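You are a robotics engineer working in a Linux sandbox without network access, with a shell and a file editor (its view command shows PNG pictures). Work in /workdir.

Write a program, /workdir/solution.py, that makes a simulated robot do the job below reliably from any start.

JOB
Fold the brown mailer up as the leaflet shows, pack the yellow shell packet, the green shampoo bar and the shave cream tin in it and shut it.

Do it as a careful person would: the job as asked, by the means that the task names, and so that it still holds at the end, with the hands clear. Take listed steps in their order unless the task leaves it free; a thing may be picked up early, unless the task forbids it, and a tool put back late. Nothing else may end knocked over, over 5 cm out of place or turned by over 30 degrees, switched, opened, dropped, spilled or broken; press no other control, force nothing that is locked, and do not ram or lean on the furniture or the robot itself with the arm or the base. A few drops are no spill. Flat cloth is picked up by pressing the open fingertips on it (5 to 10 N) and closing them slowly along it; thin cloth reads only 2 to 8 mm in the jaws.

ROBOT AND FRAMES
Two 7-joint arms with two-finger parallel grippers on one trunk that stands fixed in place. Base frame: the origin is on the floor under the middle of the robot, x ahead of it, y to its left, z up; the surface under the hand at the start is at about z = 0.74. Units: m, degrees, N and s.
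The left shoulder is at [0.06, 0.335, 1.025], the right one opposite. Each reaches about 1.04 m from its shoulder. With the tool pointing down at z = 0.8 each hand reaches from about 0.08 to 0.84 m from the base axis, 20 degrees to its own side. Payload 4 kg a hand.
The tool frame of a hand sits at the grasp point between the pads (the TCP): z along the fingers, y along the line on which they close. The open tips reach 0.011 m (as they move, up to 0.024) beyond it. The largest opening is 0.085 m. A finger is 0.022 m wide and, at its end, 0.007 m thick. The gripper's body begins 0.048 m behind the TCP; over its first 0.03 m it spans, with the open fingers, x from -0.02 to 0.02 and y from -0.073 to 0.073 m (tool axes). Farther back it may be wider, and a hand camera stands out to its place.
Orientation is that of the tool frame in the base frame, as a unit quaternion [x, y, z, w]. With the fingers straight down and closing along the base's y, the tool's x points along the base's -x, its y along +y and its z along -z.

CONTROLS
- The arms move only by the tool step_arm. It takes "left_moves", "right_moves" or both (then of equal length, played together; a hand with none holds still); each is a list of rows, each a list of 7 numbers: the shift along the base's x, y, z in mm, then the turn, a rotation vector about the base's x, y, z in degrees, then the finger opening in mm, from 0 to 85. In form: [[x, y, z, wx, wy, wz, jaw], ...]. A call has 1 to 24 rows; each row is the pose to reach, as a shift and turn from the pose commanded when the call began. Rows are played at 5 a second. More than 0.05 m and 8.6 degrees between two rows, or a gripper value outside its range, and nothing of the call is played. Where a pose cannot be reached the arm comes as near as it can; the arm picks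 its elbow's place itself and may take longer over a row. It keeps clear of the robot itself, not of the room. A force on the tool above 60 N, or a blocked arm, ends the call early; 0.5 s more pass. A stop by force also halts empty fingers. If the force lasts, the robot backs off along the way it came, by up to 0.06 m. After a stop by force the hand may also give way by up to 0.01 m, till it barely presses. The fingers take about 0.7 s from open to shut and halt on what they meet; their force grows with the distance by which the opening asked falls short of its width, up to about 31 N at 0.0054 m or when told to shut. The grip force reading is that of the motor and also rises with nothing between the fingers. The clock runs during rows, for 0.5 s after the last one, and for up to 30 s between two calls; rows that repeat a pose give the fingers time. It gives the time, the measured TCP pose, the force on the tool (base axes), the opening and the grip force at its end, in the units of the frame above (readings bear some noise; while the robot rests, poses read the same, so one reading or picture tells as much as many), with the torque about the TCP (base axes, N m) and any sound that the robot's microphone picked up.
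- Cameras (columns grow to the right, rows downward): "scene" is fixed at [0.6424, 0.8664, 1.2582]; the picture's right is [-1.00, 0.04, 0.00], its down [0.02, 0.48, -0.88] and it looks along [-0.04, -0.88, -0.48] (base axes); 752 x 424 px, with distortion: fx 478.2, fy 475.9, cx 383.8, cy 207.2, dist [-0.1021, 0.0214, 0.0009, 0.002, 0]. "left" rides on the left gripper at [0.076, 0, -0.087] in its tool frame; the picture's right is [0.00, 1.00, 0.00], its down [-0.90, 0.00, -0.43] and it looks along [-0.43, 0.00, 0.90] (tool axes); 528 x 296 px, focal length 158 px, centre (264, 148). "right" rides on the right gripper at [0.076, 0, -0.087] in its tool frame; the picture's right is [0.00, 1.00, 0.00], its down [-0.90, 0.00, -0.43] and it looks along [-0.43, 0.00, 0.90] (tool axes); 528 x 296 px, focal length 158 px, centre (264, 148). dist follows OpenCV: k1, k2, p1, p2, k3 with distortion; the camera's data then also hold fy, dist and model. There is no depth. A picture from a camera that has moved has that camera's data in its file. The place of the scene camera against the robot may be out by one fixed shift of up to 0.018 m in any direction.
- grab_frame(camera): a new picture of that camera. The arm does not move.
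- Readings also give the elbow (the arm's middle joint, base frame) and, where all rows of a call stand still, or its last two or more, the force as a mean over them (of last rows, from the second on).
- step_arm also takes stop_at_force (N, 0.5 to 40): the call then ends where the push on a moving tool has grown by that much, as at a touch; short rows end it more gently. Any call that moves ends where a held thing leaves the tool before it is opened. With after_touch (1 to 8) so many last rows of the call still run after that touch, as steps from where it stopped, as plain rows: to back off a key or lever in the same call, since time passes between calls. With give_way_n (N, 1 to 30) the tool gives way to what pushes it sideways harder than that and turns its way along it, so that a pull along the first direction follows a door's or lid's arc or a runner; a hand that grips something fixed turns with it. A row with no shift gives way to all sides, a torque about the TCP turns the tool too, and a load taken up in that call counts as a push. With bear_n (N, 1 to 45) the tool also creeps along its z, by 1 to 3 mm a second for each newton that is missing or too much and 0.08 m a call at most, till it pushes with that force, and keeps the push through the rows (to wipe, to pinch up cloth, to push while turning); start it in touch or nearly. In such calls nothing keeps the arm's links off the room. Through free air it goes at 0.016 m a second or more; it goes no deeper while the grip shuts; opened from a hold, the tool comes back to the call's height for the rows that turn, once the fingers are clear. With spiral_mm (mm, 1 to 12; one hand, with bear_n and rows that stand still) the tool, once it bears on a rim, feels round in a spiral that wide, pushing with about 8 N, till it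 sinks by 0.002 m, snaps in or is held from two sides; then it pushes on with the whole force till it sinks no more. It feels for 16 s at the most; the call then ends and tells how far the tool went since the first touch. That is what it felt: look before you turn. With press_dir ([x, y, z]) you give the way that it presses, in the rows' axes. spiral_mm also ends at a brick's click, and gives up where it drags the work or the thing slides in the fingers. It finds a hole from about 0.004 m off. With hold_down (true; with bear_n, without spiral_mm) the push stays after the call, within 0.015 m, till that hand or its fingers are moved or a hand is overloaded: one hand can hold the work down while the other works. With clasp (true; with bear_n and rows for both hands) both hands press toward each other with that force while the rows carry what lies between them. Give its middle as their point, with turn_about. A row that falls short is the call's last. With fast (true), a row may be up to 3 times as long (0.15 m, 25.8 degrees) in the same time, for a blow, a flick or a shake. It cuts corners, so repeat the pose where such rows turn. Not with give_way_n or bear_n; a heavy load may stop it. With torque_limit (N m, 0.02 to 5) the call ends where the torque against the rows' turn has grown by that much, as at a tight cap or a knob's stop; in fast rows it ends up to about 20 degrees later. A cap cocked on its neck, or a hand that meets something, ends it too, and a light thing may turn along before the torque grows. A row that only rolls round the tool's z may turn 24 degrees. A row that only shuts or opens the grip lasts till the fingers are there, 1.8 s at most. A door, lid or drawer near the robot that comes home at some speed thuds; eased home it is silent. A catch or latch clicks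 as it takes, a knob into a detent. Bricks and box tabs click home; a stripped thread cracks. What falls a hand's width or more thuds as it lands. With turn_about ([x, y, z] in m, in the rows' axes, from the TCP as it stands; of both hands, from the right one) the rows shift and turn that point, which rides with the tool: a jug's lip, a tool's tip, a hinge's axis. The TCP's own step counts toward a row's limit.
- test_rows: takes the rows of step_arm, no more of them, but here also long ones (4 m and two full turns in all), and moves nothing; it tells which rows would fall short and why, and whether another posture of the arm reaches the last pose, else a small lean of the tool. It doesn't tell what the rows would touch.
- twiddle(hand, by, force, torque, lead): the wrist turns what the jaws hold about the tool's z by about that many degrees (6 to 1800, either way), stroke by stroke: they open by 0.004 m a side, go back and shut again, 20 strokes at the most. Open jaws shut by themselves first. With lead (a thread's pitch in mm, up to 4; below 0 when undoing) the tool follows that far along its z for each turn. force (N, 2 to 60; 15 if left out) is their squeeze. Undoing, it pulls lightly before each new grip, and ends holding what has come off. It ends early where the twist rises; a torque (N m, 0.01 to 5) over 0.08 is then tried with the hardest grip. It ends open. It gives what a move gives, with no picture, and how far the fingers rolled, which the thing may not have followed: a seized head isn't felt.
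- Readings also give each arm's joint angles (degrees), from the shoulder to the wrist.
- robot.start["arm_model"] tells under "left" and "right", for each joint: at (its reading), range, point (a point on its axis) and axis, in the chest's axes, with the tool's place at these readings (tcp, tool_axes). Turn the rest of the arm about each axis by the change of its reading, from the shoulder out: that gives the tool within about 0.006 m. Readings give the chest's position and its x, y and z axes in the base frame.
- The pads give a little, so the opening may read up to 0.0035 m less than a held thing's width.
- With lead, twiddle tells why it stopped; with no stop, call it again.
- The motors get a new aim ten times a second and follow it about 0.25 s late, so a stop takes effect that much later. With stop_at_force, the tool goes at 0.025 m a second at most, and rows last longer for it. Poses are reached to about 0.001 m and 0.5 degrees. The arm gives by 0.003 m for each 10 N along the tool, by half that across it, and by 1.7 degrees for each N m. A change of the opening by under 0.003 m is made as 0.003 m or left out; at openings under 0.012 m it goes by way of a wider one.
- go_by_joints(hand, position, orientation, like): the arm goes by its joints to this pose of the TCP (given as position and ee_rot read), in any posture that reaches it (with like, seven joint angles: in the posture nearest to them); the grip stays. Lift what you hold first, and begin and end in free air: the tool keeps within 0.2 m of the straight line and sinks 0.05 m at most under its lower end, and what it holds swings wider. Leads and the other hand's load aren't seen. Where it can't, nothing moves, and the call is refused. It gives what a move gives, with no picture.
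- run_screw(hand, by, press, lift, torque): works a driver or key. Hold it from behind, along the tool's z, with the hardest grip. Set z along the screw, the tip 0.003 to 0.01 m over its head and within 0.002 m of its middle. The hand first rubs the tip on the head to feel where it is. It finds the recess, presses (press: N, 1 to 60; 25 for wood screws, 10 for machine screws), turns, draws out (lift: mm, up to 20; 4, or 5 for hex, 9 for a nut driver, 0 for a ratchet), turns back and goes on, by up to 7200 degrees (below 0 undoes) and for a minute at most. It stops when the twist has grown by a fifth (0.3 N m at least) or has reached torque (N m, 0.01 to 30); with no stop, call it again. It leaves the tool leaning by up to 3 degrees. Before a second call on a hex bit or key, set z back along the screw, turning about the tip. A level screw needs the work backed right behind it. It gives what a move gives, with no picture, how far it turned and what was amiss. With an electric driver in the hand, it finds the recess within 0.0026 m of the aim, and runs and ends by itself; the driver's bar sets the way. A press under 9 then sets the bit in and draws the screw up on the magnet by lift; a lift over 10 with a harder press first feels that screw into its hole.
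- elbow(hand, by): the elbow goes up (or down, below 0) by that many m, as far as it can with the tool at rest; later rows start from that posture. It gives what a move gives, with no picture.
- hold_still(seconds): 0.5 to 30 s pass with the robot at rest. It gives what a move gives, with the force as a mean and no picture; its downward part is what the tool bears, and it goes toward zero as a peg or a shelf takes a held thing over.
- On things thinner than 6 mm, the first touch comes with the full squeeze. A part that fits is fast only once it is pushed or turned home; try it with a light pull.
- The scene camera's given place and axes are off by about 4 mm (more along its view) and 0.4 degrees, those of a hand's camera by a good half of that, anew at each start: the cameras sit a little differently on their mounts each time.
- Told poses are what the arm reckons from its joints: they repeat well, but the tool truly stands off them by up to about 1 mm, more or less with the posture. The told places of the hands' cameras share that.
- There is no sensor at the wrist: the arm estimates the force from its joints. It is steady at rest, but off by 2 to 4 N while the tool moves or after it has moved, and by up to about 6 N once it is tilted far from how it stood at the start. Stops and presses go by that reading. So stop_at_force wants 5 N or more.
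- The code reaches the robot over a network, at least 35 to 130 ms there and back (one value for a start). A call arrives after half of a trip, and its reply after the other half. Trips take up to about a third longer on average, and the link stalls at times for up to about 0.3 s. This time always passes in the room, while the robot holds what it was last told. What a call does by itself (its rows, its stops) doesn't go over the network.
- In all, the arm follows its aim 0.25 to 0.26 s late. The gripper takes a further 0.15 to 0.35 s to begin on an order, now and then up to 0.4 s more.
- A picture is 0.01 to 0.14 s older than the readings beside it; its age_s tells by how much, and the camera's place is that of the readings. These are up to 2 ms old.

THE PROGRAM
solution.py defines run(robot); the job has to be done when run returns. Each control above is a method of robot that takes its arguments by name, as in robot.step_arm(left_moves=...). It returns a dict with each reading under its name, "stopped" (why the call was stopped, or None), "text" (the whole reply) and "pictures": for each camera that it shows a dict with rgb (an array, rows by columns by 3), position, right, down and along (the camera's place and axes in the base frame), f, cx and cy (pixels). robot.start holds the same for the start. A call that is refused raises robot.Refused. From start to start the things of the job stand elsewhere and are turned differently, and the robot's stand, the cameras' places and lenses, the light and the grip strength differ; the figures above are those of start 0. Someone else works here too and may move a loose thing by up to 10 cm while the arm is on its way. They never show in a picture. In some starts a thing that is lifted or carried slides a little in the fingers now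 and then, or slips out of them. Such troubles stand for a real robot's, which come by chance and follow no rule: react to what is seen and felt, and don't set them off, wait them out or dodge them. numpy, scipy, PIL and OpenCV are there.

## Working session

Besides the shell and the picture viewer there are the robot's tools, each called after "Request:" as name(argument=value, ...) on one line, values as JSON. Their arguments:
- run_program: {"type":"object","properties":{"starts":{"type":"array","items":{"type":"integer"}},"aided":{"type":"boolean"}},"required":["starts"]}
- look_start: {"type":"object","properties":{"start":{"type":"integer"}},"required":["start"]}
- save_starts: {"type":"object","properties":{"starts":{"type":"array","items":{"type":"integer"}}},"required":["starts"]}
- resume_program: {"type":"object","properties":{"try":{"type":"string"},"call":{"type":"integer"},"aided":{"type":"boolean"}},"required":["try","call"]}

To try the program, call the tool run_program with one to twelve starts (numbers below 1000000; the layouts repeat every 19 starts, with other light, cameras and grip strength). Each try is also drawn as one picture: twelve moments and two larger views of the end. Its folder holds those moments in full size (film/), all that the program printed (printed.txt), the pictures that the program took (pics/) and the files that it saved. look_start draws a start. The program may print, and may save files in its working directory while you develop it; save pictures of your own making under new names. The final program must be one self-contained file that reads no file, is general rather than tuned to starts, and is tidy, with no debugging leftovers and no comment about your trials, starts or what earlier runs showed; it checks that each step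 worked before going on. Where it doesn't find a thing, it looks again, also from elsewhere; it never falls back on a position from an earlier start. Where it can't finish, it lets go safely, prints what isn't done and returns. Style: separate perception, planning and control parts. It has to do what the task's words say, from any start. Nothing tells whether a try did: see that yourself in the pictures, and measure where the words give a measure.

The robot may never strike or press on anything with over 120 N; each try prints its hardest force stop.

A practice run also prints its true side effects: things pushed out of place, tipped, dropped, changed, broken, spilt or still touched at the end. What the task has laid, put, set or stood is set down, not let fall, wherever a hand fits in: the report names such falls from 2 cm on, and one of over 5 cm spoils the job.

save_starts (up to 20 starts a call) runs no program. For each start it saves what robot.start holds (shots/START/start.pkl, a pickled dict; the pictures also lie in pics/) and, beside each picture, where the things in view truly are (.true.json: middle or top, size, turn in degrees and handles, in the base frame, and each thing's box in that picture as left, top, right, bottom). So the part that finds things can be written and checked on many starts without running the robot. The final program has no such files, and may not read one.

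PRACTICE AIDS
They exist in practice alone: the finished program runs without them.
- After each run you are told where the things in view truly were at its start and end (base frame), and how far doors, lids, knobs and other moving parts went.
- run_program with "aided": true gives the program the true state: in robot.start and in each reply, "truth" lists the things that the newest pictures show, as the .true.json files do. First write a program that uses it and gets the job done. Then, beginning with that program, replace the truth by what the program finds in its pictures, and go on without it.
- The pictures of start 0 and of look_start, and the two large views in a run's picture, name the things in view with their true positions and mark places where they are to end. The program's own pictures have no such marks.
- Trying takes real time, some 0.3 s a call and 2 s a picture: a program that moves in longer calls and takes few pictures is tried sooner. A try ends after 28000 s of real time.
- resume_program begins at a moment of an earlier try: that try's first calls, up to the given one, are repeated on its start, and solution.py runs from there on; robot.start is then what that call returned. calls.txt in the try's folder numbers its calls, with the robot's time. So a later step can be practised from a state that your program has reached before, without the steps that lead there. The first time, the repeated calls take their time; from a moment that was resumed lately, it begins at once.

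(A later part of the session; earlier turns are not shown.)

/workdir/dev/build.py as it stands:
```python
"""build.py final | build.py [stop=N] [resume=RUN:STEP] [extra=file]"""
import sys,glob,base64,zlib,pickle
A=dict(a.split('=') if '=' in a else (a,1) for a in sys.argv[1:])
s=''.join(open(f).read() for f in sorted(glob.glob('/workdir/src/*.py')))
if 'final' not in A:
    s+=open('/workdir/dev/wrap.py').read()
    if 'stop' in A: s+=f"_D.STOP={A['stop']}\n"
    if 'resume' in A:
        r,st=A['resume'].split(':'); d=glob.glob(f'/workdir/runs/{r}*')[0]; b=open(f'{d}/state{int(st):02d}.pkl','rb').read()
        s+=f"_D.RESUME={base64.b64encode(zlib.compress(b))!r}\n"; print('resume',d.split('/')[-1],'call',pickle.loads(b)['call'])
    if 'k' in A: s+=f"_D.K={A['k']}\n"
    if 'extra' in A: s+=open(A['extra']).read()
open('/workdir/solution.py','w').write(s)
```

```bash
cd /workdir && python3 dev/build.py final && cp solution.py tmp/final_v2.py && grep -c "DEV WRAPPER" solution.py; awk 'length>120' solution.py | wc -l; python3 -m pyflakes solution.py 2>&1 | head; cat src/10_geometry.py src/20_perception.py
```

```text
0
0
python3.13: No module named pyflakes
"""Fold the brown mailer, pack the three goods in it and shut it.

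Lengths are in mm and angles in degrees. The mailer's own frame has its origin on the table under
the middle of the floor panel, x toward the right side wall, y toward the lid and z up.

Parts: geometry and models, perception, planning, control, and the job that ties them together.
"""
from collections import namedtuple
from contextlib import suppress
from functools import partial
from itertools import accumulate
import re

import cv2
import numpy as np
from scipy.spatial.transform import Rotation

# ======================================================================================
# Geometry and models
# ======================================================================================

X, Y, Z = np.eye(3)
TABLE = 740.0
SIDE = {-1: 'left', 1: 'right'}
END = {-1: 'front', 1: 'back'}


def vec(*values):
    return np.array(values, float)


def unit(v):
    return np.asarray(v, float) / np.linalg.norm(v)


def cos_sin(angle):
    return np.cos(np.radians(angle)), np.sin(np.radians(angle))


def heading(azimuth):
    return vec(*cos_sin(azimuth), 0)


def azimuth_of(v):
    return np.degrees(np.arctan2(v[1], v[0]))


def wrap(angle, period=360.0):
    return (angle + period / 2) % period - period / 2


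def rot(axis, angle):
    x, y, z = unit(axis)
    c, s = cos_sin(angle)
    k = np.array([[0, -z, y], [z, 0, -x], [-y, x, 0]])
    return np.eye(3) + s * k + (1 - c) * k @ k


def turn_between(start, end):
    """Rotation vector in degrees that takes the axes start to the axes end."""
    return Rotation.from_matrix(end @ start.T).as_rotvec(degrees=True)


def turned(rotation_vector):
    return Rotation.from_rotvec(rotation_vector, degrees=True).as_matrix()


def rectangle(x0, x1, y0, y1):
    return [(x0, y0), (x1, y0), (x1, y1), (x0, y1)]


def round_outline(radius, corners=20):
    return [radius * vec(*cos_sin(a)) for a in np.arange(corners) * 360 / corners]


def rim_points(outline, spacing):
    """Points along a counter-clockwise outline, and the outline's direction at each."""
    points, directions = [], []
    for a, b in zip(outline, np.roll(outline, -1, 0)):
        count = max(1, round(np.linalg.norm(b - a) / spacing))
        points += [a + (b - a) * (i + 0.5) / count for i in range(count)]
        directions += [unit(b - a)] * count
    return np.array(points), np.array(directions)


class Slab:
    """A flat piece of some thickness, which may hang on a hinge of its parent piece."""

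    def __init__(self, outline, thickness, parent=None, hinge=(0, 0), axis=X):
        outline = np.array(outline, float)
        if cv2.contourArea(outline.astype(np.float32), True) < 0:
            outline = outline[::-1]
        self.outline, self.thickness = outline, thickness
        self.parent, self.hinge, self.axis = parent, vec(*hinge, thickness / 2), axis
        heights = (0, thickness)
        self.corners = np.array([(x, y, z) for z in heights for x, y in outline])
        points, directions = rim_points(outline, 5.0)
        self.samples = np.array([(x, y, z) for z in heights for x, y in points])
        self.along = np.array([(x, y, 0) for _ in heights for x, y in directions])
        self.outward = np.cross(self.along, Z)


class Body:
    """Hinged slabs at some place.

    Its state holds x, y, z, yaw, each hinge's angle, its apparent size and the level of its colour.
    """

    def __init__(self, slabs, colour, **state):
        self.slabs, self.colour = slabs, colour
        self.state = dict.fromkeys(['x', 'y', 'yaw', *slabs], 0.0)
        self.state.update({'z': TABLE, 'size': 1.0, 'level': 1.0, **state})

    @property
    def origin(self):
        return vec(self.state['x'], self.state['y'], self.state['z'])

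    @property
    def axes(self):
        return rot(Z, self.state['yaw'])

    def copy(self, changes=()):
        return Body(self.slabs, self.colour, **{**self.state, **dict(changes)})

    def to_base(self, points):
        return np.asarray(points, float) @ self.axes.T + self.origin

    def to_own(self, points):
        return (np.asarray(points, float) - self.origin) @ self.axes

    def frames(self):
        """Each slab's axes and origin in the base frame."""
        frames = {None: (self.axes * self.state['size'], self.origin)}
        for name, slab in self.slabs.items():
            axes, origin = frames[slab.parent]
            if self.state[name]:
                fold = rot(slab.axis, self.state[name])
                axes, origin = axes @ fold, origin + axes @ (slab.hinge - fold @ slab.hinge)
            frames[name] = (axes, origin)
        return frames

    def corners(self):
        frames = self.frames()
        return [slab.corners @ frames[name][0].T + frames[name][1] for name, slab in self.slabs.items()]

    def edge_points(self):
        frames = self.frames()
        return np.vstack([slab.samples @ frames[name][0].T + frames[name][1] for name, slab in self.slabs.items()])


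CARD = 3.0
FLOOR_X, FLOOR_Y = 98.3, 59.0
WALL = 71.0
EAR_X = 95.0
STRIP = 7.0
CHAIN_END = 245.5
LID, LID_X = 114.6, 87.0
TUCK_X = 83.0


def mailer_panels():
    """The die-cut blank, with the hinge of each panel. The floor's is the edge that the blank can tip back over."""
    def mirrored(points, sx, sy=1):
        return [(sx * x, sy * y) for x, y in points]

    def symmetric(points):
        return points + mirrored(points, -1)[::-1]

    top, roll, lid_end = FLOOR_Y + WALL, FLOOR_X + WALL, FLOOR_Y + WALL + LID
    front = symmetric([(EAR_X, -FLOOR_Y), (EAR_X, -top), (10, -top), (7, 7 - top), (2, 10 - top)])
    tuck = symmetric([(TUCK_X, lid_end), (TUCK_X, 290), (77, 304), (64, 309)])
    ear = [(EAR_X, 61.5), (146, 61.5), (150, 65), (150, 112), (125, 126), (EAR_X, 127.5)]
    inner = [(roll + STRIP, -55.5), (CHAIN_END, -53), (CHAIN_END, -43), (248, -41), (248, -21), (CHAIN_END, -19)]
    inner += mirrored(inner, 1, -1)[::-1]
    wing = [(LID_X, 131), (100, 134), (120, 145), (135, 160), (150, 180), (150, 216), (LID_X, 238)]
    panels = {
        'floor': Slab(rectangle(-FLOOR_X, FLOOR_X, -FLOOR_Y, FLOOR_Y), CARD, None, (0, FLOOR_Y), -X),
        'front': Slab(front, CARD, 'floor', (0, -FLOOR_Y), -X),
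        'back': Slab(rectangle(-EAR_X, EAR_X, FLOOR_Y, top), CARD, 'floor', (0, FLOOR_Y), X),
        'lid': Slab(rectangle(-LID_X, LID_X, top, lid_end), CARD, 'back', (0, top), X),
        'tuck': Slab(tuck, CARD, 'lid', (0, lid_end), X)}
    for sx, side in SIDE.items():
        def hung(outline, parent, x, sy=1):
            return Slab(mirrored(outline, sx, sy), CARD, parent, (sx * x, 0), -sx * Y)
        for sy, end in END.items():
            panels[f'{side} {end} ear'] = hung(ear, end, EAR_X, sy)
        panels[f'{side} wall'] = hung(rectangle(FLOOR_X, roll, -60, 60), 'floor', FLOOR_X)
        panels[f'{side} strip'] = hung(rectangle(roll, roll + STRIP, -56, 56), f'{side} wall', roll)
        panels[f'{side} inner wall'] = hung(inner, f'{side} strip', roll + STRIP)
        panels[f'{side} wing'] = hung(wing, 'lid', LID_X)
    return panels


# grip is the opening asked of the jaws: the tin bears a firmer hold than the packet and the bar.
Good = namedtuple('Good', 'name colour outline width height grip round')
GOODS = (Good('yellow shell packet', 'yellow', rectangle(-50, 50, -26, 26), 52, 17, 49, False),
         Good('green shampoo bar', 'green', rectangle(-37.5, 37.5, -22.5, 22.5), 45, 16, 42, False),
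         Good('shave cream tin', 'white', round_outline(25.7), 54, 16, 48, True))
BOARD = Slab(rectangle(-70, 70, -125, 125), 8.0)

PAD_HALF, PAD, FINGER = 11.0, 7.0, 14.5


def tip_beyond_tcp(jaw):
    """How far the fingertips stand beyond the TCP; they swing on 57.5 mm links."""
    return np.sqrt(57.5 ** 2 - (jaw / 2 - 5.7) ** 2) - 33.0


def hand_balls(jaw):
    """Balls (x, y, z, radius) in the tool's frame that cover a hand. The first four are its fingertips."""
    tips = [(0, y * (jaw / 2 + 6), tip_beyond_tcp(jaw) - z, 15) for y in (-1, 1) for z in (8, 26)]
    knuckles = [(0, y * (jaw / 2 + 12), -45, 27) for y in (-1, 1)]
    cameras, wrist = [(82, 0, -103, 28), (50, 0, -155, 55)], [(0, 0, z, 55) for z in range(-100, -360, -50)]
    return np.array(tips + knuckles + cameras + wrist)

# ======================================================================================
# Perception
# ======================================================================================

BALL = np.array([rot(Z, turn) @ rot(Y, tilt) @ X for turn in range(0, 360, 30) for tilt in range(-75, 90, 30)])
MOUNT = tuple(f'mount {axis}' for axis in ('x', 'y', 'z', 'rx', 'ry', 'rz'))


def ramp(value, low, high):
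    return np.clip((value - low) / (high - low), 0, 1)


class Camera:
    """What is learnt about one camera: its colour cast and how far it sits off its told place."""

    def __init__(self, picture):
        rgb = picture['rgb'].reshape(-1, 3).astype(float)
        rgb = rgb[(rgb.min(1) > 90) & (rgb.max(1) < 245)]
        chroma = np.log(rgb[:, :2] / rgb[:, 1:])
        grey = np.median(chroma[np.abs(chroma).sum(1) < 0.3], axis=0)
        for radius in (0.08, 0.05, 0.03):
            grey = np.median(chroma[np.linalg.norm(chroma - grey, axis=1) < radius], axis=0)
        self.gain = np.exp([-grey[0], 0, grey[1]]).astype(np.float32)
        self.state = dict.fromkeys(MOUNT, 0.0)


class View:
    """One picture: its projection, and maps of how far each pixel has each colour of interest."""

    NEAR = 15.0

    def __init__(self, picture, camera, blockers=()):
        self.camera = camera
        self.position = 1000 * np.asarray(picture['position'])
        self.told_axes = np.column_stack([picture[k] for k in ('right', 'down', 'along')])
        self.focal = picture['f']
        self.centre = vec(picture['cx'], picture['cy']) - 0.5
        self.height, self.width = picture['rgb'].shape[:2]
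        self.remount()
        raw = cv2.GaussianBlur(picture['rgb'].astype(np.float32), (0, 0), 0.6)
        red, green, blue = (raw * camera.gain + 6).transpose(2, 0, 1)
        warm, yellow = np.log(red / green), np.log(green / blue)
        glare = ramp(red / np.percentile(red, 99.8), 0.9, 0.97)  # red burns out first, and then reads too low
        tan = yellow + 0.5 * (warm + glare * np.maximum(0.6 * yellow - warm, 0))
        plain = (np.abs(warm) < 0.07) & (np.abs(yellow) < 0.1)
        grey = np.percentile(green[plain], 75) if plain.any() else 160.0
        dark = (green < 0.47 * max(grey, 140)) & (cv2.blur(tan, (3, 3)) < 0.13)
        self.known = ~self.robot_mask(dark, blockers)
        self.light = green / grey
        neutral = np.maximum(ramp(np.hypot(warm, yellow), 0.2, 0.1), ramp(raw.min(2), 225, 245))
        card = np.minimum(tan, 0.45) / 0.3 * np.maximum(ramp(warm, 0.0, 0.05), glare)
        bleached = ramp(raw[..., 1], 240, 250) * ramp(card, 0.05, 0.15)  # may as well be card as not
        self.shade = {
            'card': card + bleached * np.maximum(0.6 - card, 0),
            'yellow': ramp(yellow - warm, 0.08, 0.5) * np.maximum(ramp(warm, -0.06, 0.0), glare),
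            'green': ramp(-warm, 0.0, 0.2) * ramp(yellow, 0.04, 0.14),
            'white': cv2.morphologyEx(ramp(self.light, 0.7, 1.5) * neutral, cv2.MORPH_CLOSE, np.ones((5, 5))),
            'grey': ramp(self.light, 0.3, 0.6) * neutral,
            'board': ramp(self.light, 0.85, 0.6) * ramp(warm, 0.03, 0.1)}
        self._votes = {}

    def robot_mask(self, dark, blockers):
        """Where the robot hides the scene: the balls given, and what is dark and joins them or the gripper."""
        blocked = np.zeros(dark.shape, np.uint8)
        for centre, radius in blockers:
            ball = self.to_camera(centre) + radius * BALL
            pixels = self.to_pixels(ball[ball[:, 2] > self.NEAR])
            if len(pixels) > 2:
                cv2.fillConvexPoly(blocked, cv2.convexHull(np.round(pixels).astype(np.int32)), 1)
        labels = cv2.connectedComponents(blocked | dark)[1]
        robot = np.isin(labels, np.union1d(labels[-1], labels[blocked > 0])) & (labels > 0)
        return cv2.dilate(robot.astype(np.uint8), np.ones((3, 3), np.uint8)) > 0

    def remount(self):
        mount = vec(*self.camera.state.values())
        self.origin = self.position + self.told_axes @ mount[:3]
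        self.axes = self.told_axes @ turned(mount[3:])

    def to_camera(self, points):
        return (np.asarray(points, float) - self.origin) @ self.axes

    def to_pixels(self, points):
        return points[..., :2] / np.maximum(points[..., 2:], 1.0) * self.focal + self.centre

    def project(self, points):
        return self.to_pixels(self.to_camera(points))

    def read(self, image, pixels):
        """Values of an image at pixels (rows of points), 0 outside it."""
        return cv2.remap(image.astype(np.float32), pixels.astype(np.float32), None, cv2.INTER_LINEAR)

    def in_front(self, polygon):
        """The part of a polygon in camera coordinates that lies before the lens."""
        kept = []
        for a, b in zip(polygon, np.roll(polygon, -1, 0)):
            if a[2] >= self.NEAR:
                kept.append(a)
            if (a[2] >= self.NEAR) != (b[2] >= self.NEAR):
                kept.append(a + (b - a) * (self.NEAR - a[2]) / (b[2] - a[2]))
        return np.array(kept).reshape(-1, 3)

    def silhouette(self, body, scale):
        """The body's mask in this picture, enlarged by scale."""
        mask = np.zeros((int(self.height * scale), int(self.width * scale)), np.uint8)
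        for corners in body.corners():
            points = self.to_camera(corners)
            count = len(points) // 2
            faces = [points[:count], points[count:]]
            if scale > 1 or len(body.slabs) == 1:
                faces += [points[[i, (i + 1) % count, count + (i + 1) % count, count + i]] for i in range(count)]
            for face in faces:
                if face[:, 2].min() < self.NEAR:
                    face = self.in_front(face)
                if len(face):
                    pixels = (self.to_pixels(face) + 0.5) * scale - 0.5
                    cv2.fillPoly(mask, [np.round(pixels * 8).astype(np.int32)], 1, shift=3)
        return mask

    def votes(self, colour, scale):
        """Per pixel: 1 for that colour, -1 for any other, 0 where the robot hides the scene."""
        if (colour, scale) not in self._votes:
            votes = (2 * ramp(self.shade[colour], 0.45, 0.75) - 1) * self.known
            size = (int(self.width * scale), int(self.height * scale))
            self._votes[colour, scale] = cv2.resize(votes.astype(np.float32), size, interpolation=cv2.INTER_AREA)
        return self._votes[colour, scale]


def coverage(body, views, scale=0.5):
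    """Pixels of the body's colour inside its silhouettes, less those of other colours."""
    return sum(float(view.votes(body.colour, scale)[view.silhouette(body, scale) > 0].sum())
               for view in views) / scale ** 2


def climb(body, views, steps, rounds=4, scale=0.25):
    """Pattern search for the best coverage over the named parts of the state."""
    best = coverage(body, views, scale)
    for level in range(rounds):
        improved = True
        while improved:
            improved = False
            for name, step in steps.items():
                for sign in (1, -1):
                    trial = body.copy({name: body.state[name] + sign * step / 2 ** level})
                    score = coverage(trial, views, scale)
                    if score > best + 1:
                        body, best, improved = trial, score, True
    return best, body


def scan(body, views, name, angles, expected):
    """The angle of one hinge that explains the pictures best; the expected one where they do not tell."""
    return max([expected, *angles], key=lambda angle: coverage(body.copy({name: angle}), views)
               - 4 * min(abs(angle - expected), 30))


class Outline:
    """Points of a body that lie on its silhouette in one view, matched to the picture's edges."""

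    def __init__(self, body, view, search):
        self.view = view
        slabs = body.slabs.values()
        self.slab = np.concatenate([[i] * len(slab.samples) for i, slab in enumerate(slabs)])
        self.local = np.vstack([slab.samples for slab in slabs])
        along, outward = (np.vstack([getattr(slab, k) for slab in slabs]) for k in ('along', 'outward'))
        points = self.placed(body)
        pixels = view.project(points)
        tangent = view.project(self.placed(body, along)) - pixels
        length = np.linalg.norm(tangent, axis=1, keepdims=True)
        normal = tangent[:, ::-1] * (1, -1) / np.maximum(length, 1e-6)
        normal *= np.sign(((view.project(self.placed(body, outward)) - pixels) * normal).sum(1, keepdims=True))
        keep = (view.to_camera(points)[:, 2] > 2 * view.NEAR) & (length[:, 0] > 0.15)

        def across(offsets):
            return pixels[:, None] + normal[:, None] * np.asarray(offsets, float)[:, None]
        filled = view.read(view.silhouette(body, 3), (across([-3, -1.5, 0.6, 2, 4]) + 0.5) * 3 - 0.5)
        keep &= (filled[:, :2].min(1) > 0.9) & (filled[:, 2:].max(1) < 0.3)
        keep &= view.read(view.known, across([-3, -1, 1, 3])).min(1) > 0.99

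        offsets = np.arange(-search - 2, search + 2.25, 0.5)
        profile = view.read(view.shade[body.colour], across(offsets)) / body.state['level']
        profile[view.read(view.known, across(offsets)) < 0.99] = np.nan
        windows = np.lib.stride_tricks.sliding_window_view(profile, 9, axis=1)
        inside, outside = windows[..., :4].mean(2), windows[..., 5:].mean(2)
        drop = np.nan_to_num((inside - outside) * (inside > 0.55))
        best = np.clip((drop * (1 - 0.3 * np.abs(offsets[4:-4]) / search)).argmax(1), 1, drop.shape[1] - 2)
        before, peak, after = (drop[np.arange(len(best)), best + i] for i in (-1, 0, 1))
        shift = np.clip(0.5 * (before - after) / np.minimum(before - 2 * peak + after, -1e-6), -1, 1)
        self.slab, self.local, self.normal = self.slab[keep], self.local[keep], normal[keep]
        self.found = (peak > 0.22)[keep]
        self.target = (pixels + normal * (offsets[best + 4] + 0.5 * shift)[:, None])[keep]

    def placed(self, body, shift=0.0):
        frames = list(body.frames().values())[1:]
        axes, origins = (np.array([frame[i] for frame in frames])[self.slab] for i in (0, 1))
        return np.einsum('nij,nj->ni', axes, self.local + shift) + origins

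    def misfit(self, body):
        self.view.remount()
        return ((self.view.project(self.placed(body)) - self.target) * self.normal).sum(1)


Fit = namedtuple('Fit', 'body agreement count')


def refine(body, views, spreads, cameras=(), searches=(7, 5, 3, 2)):
    """Fits the named parts of the body's state, and the cameras' mounts, to the silhouette edges.

    spreads says how far each part may be off. The result tells what share of the expected edge
    points the pictures confirm, and how many these are.
    """
    body = body.copy()
    free = [(body.state, name, spread, body.state[name]) for name, spread in spreads.items()]
    for camera in cameras:
        free += [(camera.state, name, spread, 0.0) for name, spread in zip(MOUNT, (2.5, 2.5, 3, 0.3, 0.3, 0.3))]
    stiffness = np.diag([entry[2] ** -2.0 for entry in free])
    for search in searches:
        outlines = [Outline(body, view, search) for view in views]
        found = np.concatenate([outline.found for outline in outlines])

        def misfit():
            return np.concatenate([outline.misfit(body) for outline in outlines])
        error, slopes = misfit(), []
        for state, name, _, _ in free:
            state[name] += 0.05
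            slopes.append((misfit() - error) / 0.05)
            state[name] -= 0.05
        slopes = np.array(slopes).T
        drift = vec(*(state[name] - prior for state, name, _, prior in free))
        step = np.zeros(len(free))
        for width in search * vec(1, 0.6, 0.4, 0.3, 0.25):
            weight = found / (1 + ((error + slopes @ step) / width) ** 2) ** 2 / 1.5
            information = slopes.T @ (slopes * weight[:, None]) + stiffness
            step = -np.linalg.solve(information, slopes.T @ (weight * error) + stiffness @ drift)
        for (state, name, _, _), change in zip(free, step):
            state[name] += change
        error = misfit()
    confirmed = int((found & (np.abs(error) < 1.3)).sum())
    return Fit(body, confirmed / max(len(found), 1), confirmed)


class Plan:
    """The pictures laid out on a level plane, as seen from above."""

    CELL = 3.0
    LOW, HIGH = vec(100, -650), vec(950, 700)

    def __init__(self, views, height):
        xs, ys = (np.arange(low, high, self.CELL) for low, high in zip(self.LOW, self.HIGH))
        self.points = np.stack([*np.meshgrid(xs, ys, indexing='ij'), np.full((len(xs), len(ys)), height)], -1)
        self.seen = []
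        for view in views:
            local = view.to_camera(self.points)
            pixels = view.to_pixels(local)
            weight = view.read(view.known, pixels) * (local[..., 2] > view.NEAR)
            self.seen.append((view, pixels, weight * (300 / np.linalg.norm(local, axis=-1)) ** 4))

    def mean(self, image_of):
        """The mean of a map over the views that show each cell, the nearest counting most."""
        total = sum(weight for _, _, weight in self.seen)
        return sum(weight * view.read(image_of(view), pixels)
                   for view, pixels, weight in self.seen) / np.maximum(total, 1e-6)

    def place(self, index):
        return self.LOW + self.CELL * np.asarray(index, float)

    def distance(self, point):
        return np.linalg.norm(self.points[..., :2] - point[:2], axis=-1)

    def match(self, image, body, yaws, allowed=True):
        """The flat body where the image is brightest in it and darkest around it, and that contrast."""
        outlines = [slab.outline for slab in body.slabs.values()]
        half = int(np.linalg.norm(np.vstack(outlines), axis=1).max() / self.CELL) + 6
        padded = np.pad(image.astype(np.float32), half)
        best = (-np.inf,)
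        for yaw in yaws:
            stamp = np.zeros((2 * half + 1,) * 2, np.float32)
            for outline in outlines:
                cells = (outline @ rot(Z, yaw)[:2, :2].T / self.CELL + half)[:, ::-1]
                cv2.fillPoly(stamp, [np.round(cells).astype(np.int32)], 1.0)
            ring = cv2.dilate(stamp, np.ones((9, 9), np.uint8)) - cv2.dilate(stamp, np.ones((3, 3), np.uint8))
            score = cv2.matchTemplate(padded, stamp / stamp.sum() - ring / ring.sum(), cv2.TM_CCORR) * allowed
            index = np.unravel_index(score.argmax(), score.shape)
            best = max(best, (float(score[index]), *self.place(index), yaw))
        return best[0], body.copy(zip(PLACE, best[1:]))


PLACE = {'x': 15, 'y': 15, 'yaw': 8}


def find_blank(views):
    plan = Plan(views, TABLE + CARD)
    card = plan.mean(lambda view: view.votes('card', 1)) / 2
    contrast, blank = plan.match(card, Body(mailer_panels(), 'card'), range(-180, 180, 4))
    fit = refine(blank, views, PLACE)
    return fit.body if contrast > 0.35 and fit.agreement > 0.4 else None


def hinge_range(name):
    ranges = {'ear': (-60, 110), 'lid': (-12, 90), 'wall': (0, 90), 'front': (0, 102), 'back': (0, 102)}
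    low, high = ranges.get(name.split()[-1], (0, 120))
    return np.arange(low, high + 1, 6.0)


def search_mailer(mailer, views):
    """The mailer, in its known shape, where it covers the most card within a hand's length."""
    offsets = np.arange(-120, 121, 30)
    moved = [mailer.copy({'x': mailer.state['x'] + x, 'y': mailer.state['y'] + y}) for x in offsets for y in offsets]
    moved.sort(key=lambda body: -coverage(body, views, 0.25))
    return max((climb(body, views, {'x': 16, 'y': 16, 'yaw': 12}) for body in moved[:3]), key=lambda best: best[0])[1]


def untipped(mailer):
    """The mailer with its floor down on the table."""
    return mailer.copy({'floor': 0, 'back': max(mailer.state['back'], mailer.state['floor'])})


def other_stances(mailer):
    """Till its back wall stands, a blank that is not held may lie flat or tip back onto its lid."""
    if mailer.state['floor']:
        return [untipped(mailer)]
    return [mailer.copy({'floor': 30, 'back': 30, 'lid': 0})] if mailer.state['back'] < 70 else []


def track_mailer(mailer, views, doubtful):
    """Fits the mailer anew. The doubtful hinges may stand far from where they are believed to."""
    def fitted(body):
        for name in doubtful:
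            body = body.copy({name: scan(body, views, name, hinge_range(name), body.state[name])})
        free = {name: 5 for name in body.slabs if body.state[name] or name in doubtful}
        return refine(body, views, {**PLACE, **free})
    fit = fitted(mailer)
    if fit.agreement < 0.6:
        for other in map(fitted, [search_mailer(mailer, views), *other_stances(fit.body)]):
            if other.agreement > fit.agreement + 0.1 and other.count > fit.count:
                fit = other
    return fit


def find_table_edge(views):
    """The x at which the dark floor gives way to the table top."""
    plan = Plan(views, TABLE)
    light = plan.mean(lambda view: np.minimum(view.light, 1.0))
    card = plan.mean(lambda view: view.votes('card', 1)) > 0
    step = (light[4:] - light[:-4]) * (light[:-4] > 0.05) * ~card[4:]
    ahead = plan.points[2:-2, 0, 0]
    return ahead[np.argmax(np.clip(step, 0, 0.3)[:, np.abs(plan.points[0, :, 1]) < 400].sum(1) * (ahead < 480))]


def good_body(good, floor, **state):
    """What shows of a good in its own colour: all of it, or the label on a tin's lid and more or less of its rim."""
    shown = 0.5 if good.round else good.height
    return Body({'good': Slab(good.outline, shown)}, good.colour, z=floor + good.height - shown, **state)


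def fit_good(body, views, searches, agreement=0.5, **spreads):
    """Fits a good's place and the other parts named to its edges; None if the pictures do not bear it out."""
    fit = refine(body, views, {'x': 10, 'y': 10, 'yaw': 10, **spreads}, searches=searches)
    return fit.body if fit.agreement > agreement and fit.count >= 10 else None


def find_good(good, views, floor, near=None, radius=0.0):
    """A good that lies flat at the height floor, and within radius of near if that is given.

    Where glare bleaches it, it is told by its outline alone, which then has to fit more closely.
    """
    plan = Plan(views, floor + good.height)
    allowed = near is None or plan.distance(near) < radius
    yaws = [0] if good.round else range(-90, 90, 6)
    for colour, agreement in ((good.colour, 0.5), ('white', 0.7)):
        image = plan.mean(lambda view: view.shade[colour])
        contrast, body = plan.match(image, good_body(good._replace(colour=colour), floor), yaws, allowed)
        body.state['level'] = min(1.2 * image[plan.distance(body.origin) < 18].mean(), 1.0)
        body = fit_good(body, views, (5, 3, 2), agreement, size=0.04) if contrast > 0.22 else None
        if body:
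            return body
    return None


def same_place(before, body):
    return body is not None and np.linalg.norm(body.origin - before.origin) < 12


def find_patch(view, colour, mailer, height, region):
    """The middle, in the mailer's frame, of the largest patch of a colour at a height within a region of that frame.

    Unlike a fit of its outline, this also finds a good that leans on something or is partly hidden.
    """
    plan = Plan([view], TABLE + height)
    points = mailer.to_own(plan.points)
    within = ((points[..., :2] > region[0]) & (points[..., :2] < region[1])).all(-1)
    shown = plan.mean(lambda view: view.shade[colour]) > 0.5
    labels = cv2.connectedComponents((shown & within).astype(np.uint8))[1]
    sizes = np.bincount(labels.ravel(), minlength=2)[1:] * plan.CELL ** 2
    return points[labels == sizes.argmax() + 1].mean(0) if sizes.max() > 400 else None


def find_inside(good, view, mailer, pile):
    """The top of a good in the mailer, on the pile or beside it. In the shade there, a white label looks grey."""
    colour, corner = 'grey' if good.colour == 'white' else good.colour, vec(FLOOR_X - 12, FLOOR_Y - 3)
    top = find_patch(view, colour, mailer, pile + good.height, (-corner, corner))
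    if top is not None and abs(top[0]) > 40:
        return find_patch(view, colour, mailer, CARD + good.height, (-corner, corner))
    return top


def find_beside(good, view, mailer):
    """The top of a good that lies or leans against the right side wall."""
    return find_patch(view, good.colour, mailer, good.height, (vec(FLOOR_X + 5, -100), vec(190, 60)))


def find_board(views):
    """The dark board under the coloured goods, which count as part of it."""
    floor = TABLE + BOARD.thickness
    lying = [body for body in (find_good(good, views, floor) for good in GOODS[:2]) if body]
    if not lying:
        return None
    plan = Plan(views, floor)
    image = plan.mean(lambda view: np.max([view.shade[colour] for colour in ('board', 'yellow', 'green')], 0))
    contrast, board = plan.match(image, Body({'board': BOARD}, 'board'), range(-90, 90, 3),
                                 plan.distance(lying[-1].origin) < 120)
    return board if contrast > 0.3 else None
```

```bash
cd /workdir && cat src/40_control.py
```

```text
# ======================================================================================
# Control
# ======================================================================================

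class Failure(Exception):
    """A step did not work."""


class OutOfReach(Failure):
    """An arm has fallen well short of a pose."""


Tool = namedtuple('Tool', 'position axes jaw')
MAST = vec(-30, 0)


def between(start, end, speed, turn):
    """How many rows lie between two tool poses."""
    length = max(np.linalg.norm(end.position - start.position) / speed,
                 np.linalg.norm(turn_between(start.axes, end.axes)) / turn)
    return max(1, int(np.ceil(length - 1e-6)))


def blend(start, end, count):
    rotation = turn_between(start.axes, end.axes)
    return [Tool(start.position + t * (end.position - start.position), turned(t * rotation) @ start.axes,
                 start.jaw + t * (end.jaw - start.jaw)) for t in np.arange(1, count + 1) / count]


class Arm:
    """One arm's kinematics, to foresee where its elbow goes and to know what it hides."""

    def __init__(self, model, chest, side):
        self.side = side
        self.zero, self.range = np.array(model['at']), np.array(model['range'])
        self.points, self.tcp = (1000 * (np.array(model[key]) + chest) for key in ('point', 'tcp'))
        self.joint_axes = np.array([unit(axis) for axis in model['axis']])
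        self.tool = Rotation.from_matrix(np.array(model['tool_axes']).T).as_matrix()

    def forward(self, joints):
        """The TCP, the tool's axes, a point on each joint and the Jacobian (lengths in 0.3 m)."""
        axes, origin, points, directions = np.eye(3), np.zeros(3), [], []
        for point, axis, angle in zip(self.points, self.joint_axes, joints - self.zero):
            points.append(axes @ point + origin)
            directions.append(axes @ axis)
            step = rot(axis, angle)
            axes, origin = axes @ step, origin + axes @ (point - step @ point)
        tcp, points, directions = axes @ self.tcp + origin, np.array(points), np.array(directions)
        return tcp, axes @ self.tool, points, np.hstack([np.cross(directions, tcp - points) / 300, directions]).T

    def follow(self, joints, position, axes):
        """The joints after the shortest way to a tool pose."""
        for _ in range(8):
            tcp, tool, _, jacobian = self.forward(joints)
            error = np.r_[np.degrees((position - tcp) / 300), turn_between(tool, axes)]
            if np.linalg.norm(error) < 0.05:
                break
            step = jacobian.T @ np.linalg.solve(jacobian @ jacobian.T + 1e-4 * np.eye(6), error)
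            joints = np.clip(joints + step * min(1, 12 / np.abs(step).max()), *self.range.T)
        return joints

    def raised(self, joints):
        """The joints with the elbow at its highest and the tool where it is."""
        position, axes = self.forward(joints)[:2]
        for _ in range(40):
            _, _, points, jacobian = self.forward(joints)
            idle = np.linalg.svd(jacobian)[2][-1]
            drift = idle[:3] @ np.cross(jacobian[3:, :3].T, points[3] - points[:3])
            if abs(drift[2]) < max(0.1 * np.linalg.norm(drift), 1):
                break
            joints = self.follow(joints + idle * np.sign(drift[2]) * 5, position, axes)
        return joints

    def strain(self, joints):
        """Grows as a joint nears its limit, the wrist straightens, or the elbow sinks or swings out or in."""
        shoulder, elbow, wrist = self.forward(joints)[2][[1, 3, 5]]
        out = -self.side * elbow[1] - max(abs(shoulder[1]), -self.side * wrist[1])
        inward = self.side * unit(np.cross(Z, wrist - shoulder)) @ (elbow - shoulder)
        margin = np.minimum(joints - self.range[:, 0], self.range[:, 1] - joints)
        excess = [(out - 20) / 25 if self.side > 0 else (out - 135) / 50, min(inward - 155, 215 - abs(elbow[1])) / 50,
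                  (175 - np.linalg.norm(elbow[:2] - MAST)) / 50, (TABLE + 220 - elbow[2]) / 50,
                  (22 - abs(joints[5])) / 12, *(1 - margin / 15)]
        return np.maximum(excess, 0).sum()

    def trail(self, joints, tools):
        """The joints at the start and after each tool pose."""
        return list(accumulate(tools, lambda last, tool: self.follow(last, tool.position, tool.axes), initial=joints))

    def when_to_raise(self, joints, tools):
        """After how many of the tool poses raising the elbow eases the way most; after all if it gains nothing."""
        def cost(trail):
            return sum(max(self.strain(joints) - 0.2, 0) ** 2 for joints in trail[1:])
        trail = self.trail(joints, tools)
        costs = {len(tools): 0.7 * cost(trail) - 0.1}
        if costs[len(tools)] > 0:
            for index in range(0, len(tools), 2):
                costs[index] = cost(trail[:index + 1]) + cost(self.trail(self.raised(trail[index]), tools[index:]))
                if max(map(self.strain, trail[index + 1:index + 3])) > max(self.strain(joints), 0.4):
                    break
        return min(costs, key=costs.get)


class Hands:
    """Moves the two hands along poses given in some body's frame, and keeps the last readings."""

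    ROWS = 24

    def __init__(self, robot):
        self.robot, self.reading = robot, robot.start
        chest = np.array(robot.start['chest position'])
        self.arms = {hand: Arm(robot.start['arm_model'][hand], chest, sx) for sx, hand in SIDE.items()}
        self.aim = {hand: self.measured(hand, min(self.width(hand), 85)) for hand in self.arms}
        self.clicks = 0
        self.carrying = False

    def call(self, name, **arguments):
        self.reading = getattr(self.robot, name)(**arguments)
        self.clicks += sum(heard.count('click') for heard in re.findall(r'heard:.*', self.reading['text']))

    def measured(self, hand, jaw):
        return Tool(1000 * np.array(self.reading[f'{hand}_position']),
                    Rotation.from_quat(self.reading[f'{hand}_ee_rot']).as_matrix(), jaw)

    def width(self, hand):
        return 1000 * self.reading[f'{hand}_gripper_width']

    def holds_something(self, hand):
        return self.width(hand) > self.aim[hand].jaw + 1

    def force(self, hand):
        return np.array(self.reading[f'{hand}_wrist_force'])

    def joints(self, hand):
        return np.array(self.reading[f'{hand}_joint angles'], float)

    def pose(self, frame, hand):
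        """The pose last asked of a hand."""
        position, axes, jaw = self.aim[hand]
        return Pose(frame.to_own(position + axes[:, 2] * tip_beyond_tcp(jaw)), frame.axes.T @ axes, jaw)

    def tip(self, frame, hand):
        """Where the fingertips are."""
        position, axes, width = self.measured(hand, self.width(hand))
        return frame.to_own(position + axes[:, 2] * tip_beyond_tcp(width))

    def picture(self, hand):
        return self.robot.grab_frame(camera=hand)['pictures'][hand]

    def blockers(self, hand):
        """Balls (centre, radius) that cover what of the robot may show in a hand's camera."""
        balls = []
        for name, arm in self.arms.items():
            position, axes, jaw = self.measured(name, self.width(name))
            parts = hand_balls(jaw)[:4 if name == hand else None]
            balls += [(position + axes @ part[:3], part[3]) for part in parts]
            if name != hand:
                elbow, _, wrist = arm.forward(self.joints(name))[2][3:6]
                balls += [(point, 60) for point in np.linspace(elbow, wrist, 7)]
        return balls

    @staticmethod
    def tool(frame, pose):
        axes = frame.axes @ pose.axes
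        return Tool(frame.to_base(pose.point) - axes @ (pose.offset + Z * tip_beyond_tcp(pose.jaw)), axes, pose.jaw)

    def move(self, frame, paths, speed=40, turn=8, **options):
        """Takes the hands through their lists of poses in step. Tells whether a touch ended it."""
        rows, last = {hand: [] for hand in paths}, dict(self.aim)
        for index in range(max(map(len, paths.values()))):
            goals = {hand: self.tool(frame, poses[min(index, len(poses) - 1)]) for hand, poses in paths.items()}
            count = max(between(last[hand], goal, speed, turn) for hand, goal in goals.items())
            for hand, goal in goals.items():
                rows[hand] += blend(last[hand], goal, count)
            last = goals
        return self.play(rows, options)

    def travel(self, frame, paths, speed=40):
        """A move that ends at rest in free air, where the aim is brought in line with the readings."""
        length = max(map(len, paths.values())) + 2
        self.move(frame, {hand: poses + poses[-1:] * (length - len(poses)) for hand, poses in paths.items()}, speed)
        for hand in paths:
            self.aim[hand] = self.measured(hand, self.aim[hand].jaw)

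    def play(self, rows, options):
        """Sends rows in calls of the length allowed, and goes on where a flap's slip stopped one."""
        stalls = 0
        while any(rows.values()):
            count = min(self.ROWS, *map(len, rows.values()))
            if not options:
                count = self.mind_elbows(rows, count)
            moves = {f'{hand}_moves': [self.row(hand, tool) for tool in tools[:count]] for hand, tools in rows.items()}
            self.call('step_arm', **moves, **options)
            stop, short = self.reading['stopped'], 'out of reach' in self.reading['text']
            slipped = bool(stop) and 'left the tool' in stop
            if stop:
                row = re.search(r'row (\d+)', self.reading['text'])
                count = int(np.clip(int(row.group(1)) - 2 * slipped, 0, count)) if row else 0
            for hand, tools in rows.items():
                wanted = self.aim[hand] = tools[count - 1] if count else self.aim[hand]
                if stop or short or 'bear_n' in options:
                    position, axes, jaw = self.measured(hand, wanted.jaw)
                    give = (axes.T @ self.force(hand)) * (0.15, 0.15, 0.3) * ('bear_n' in options)
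                    self.aim[hand] = Tool(position - axes @ give, axes, jaw)
                if short and not stop and between(self.aim[hand], wanted, 25, 8) > 1:
                    raise OutOfReach('a pose is out of reach')
            if self.carrying and 'right' in rows and not self.holds_something('right'):
                raise Failure('what was carried has left the fingers')
            if stop and not slipped and 'stop_at_force' in options:
                return True
            stalls += bool(stop)
            if stop and (not slipped or stalls > 6):
                raise Failure(f'the arm was stopped ({stop})')
            rows = {hand: tools[count:] for hand, tools in rows.items()}
            if any(rows.values()):
                gap = max(between(self.aim[hand], tools[0], 45, 8.3) for hand, tools in rows.items())
                rows = {hand: blend(self.aim[hand], tools[0], gap) + tools[1:] for hand, tools in rows.items()}
        return False

    def row(self, hand, tool):
        aim = self.aim[hand]
        return np.r_[tool.position - aim.position, turn_between(aim.axes, tool.axes), np.clip(tool.jaw, 0, 85)].tolist()

    def mind_elbows(self, rows, count):
        """How many rows can be played before an elbow has to go up; one that has to now is raised."""
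        for hand in rows:
            safe = self.arms[hand].when_to_raise(self.joints(hand), rows[hand][:count])
            if safe == 0:
                self.call('elbow', hand=hand, by=0.4)
                safe = self.arms[hand].when_to_raise(self.joints(hand), rows[hand][:count]) or count
            count = safe
        return count

    def wrist_flipped(self, hand):
        return self.joints(hand)[5] < 0

    def take_posture(self, frame, hand, pose):
        tool = self.tool(frame, pose._replace(jaw=self.aim[hand].jaw))
        self.call('go_by_joints', hand=hand, position=(tool.position / 1000).tolist(),
                  orientation=Rotation.from_matrix(tool.axes).as_quat().tolist(), like=ARM_POSTURE)
        self.aim[hand] = tool

    def bear(self, frame, hand, force, rows, direction=-Z, **options):
        """Pushes with a force for so many rows."""
        self.move(frame, {hand: [self.pose(frame, hand)] * rows}, bear_n=force,
                  press_dir=(frame.axes @ unit(direction)).tolist(), **options)

    def touch_down(self, frame, hand, depth):
        return self.move(frame, {hand: [shifted(self.pose(frame, hand), 0, 0, -depth)]}, stop_at_force=6)

    def hold_down(self, frame, hand, force):
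        """Presses on what lies under the fingertips and stays so, without pushing it sideways."""
        unloaded = self.force(hand)
        if not self.touch_down(frame, hand, 30):
            raise Failure('there is nothing under the fingertips')
        self.bear(frame, hand, force, 3, hold_down=True)
        ease = (frame.axes.T @ (self.force(hand) - unloaded)) * (0.6, 0.8, 0)
        poses = [shifted(self.pose(frame, hand), *(share * ease)) for share in (0.5, 1, 1, 1)]
        self.move(frame, {hand: poses}, bear_n=force, press_dir=[0, 0, -1], hold_down=True)

    def wait(self, seconds):
        self.call('hold_still', seconds=seconds)
```

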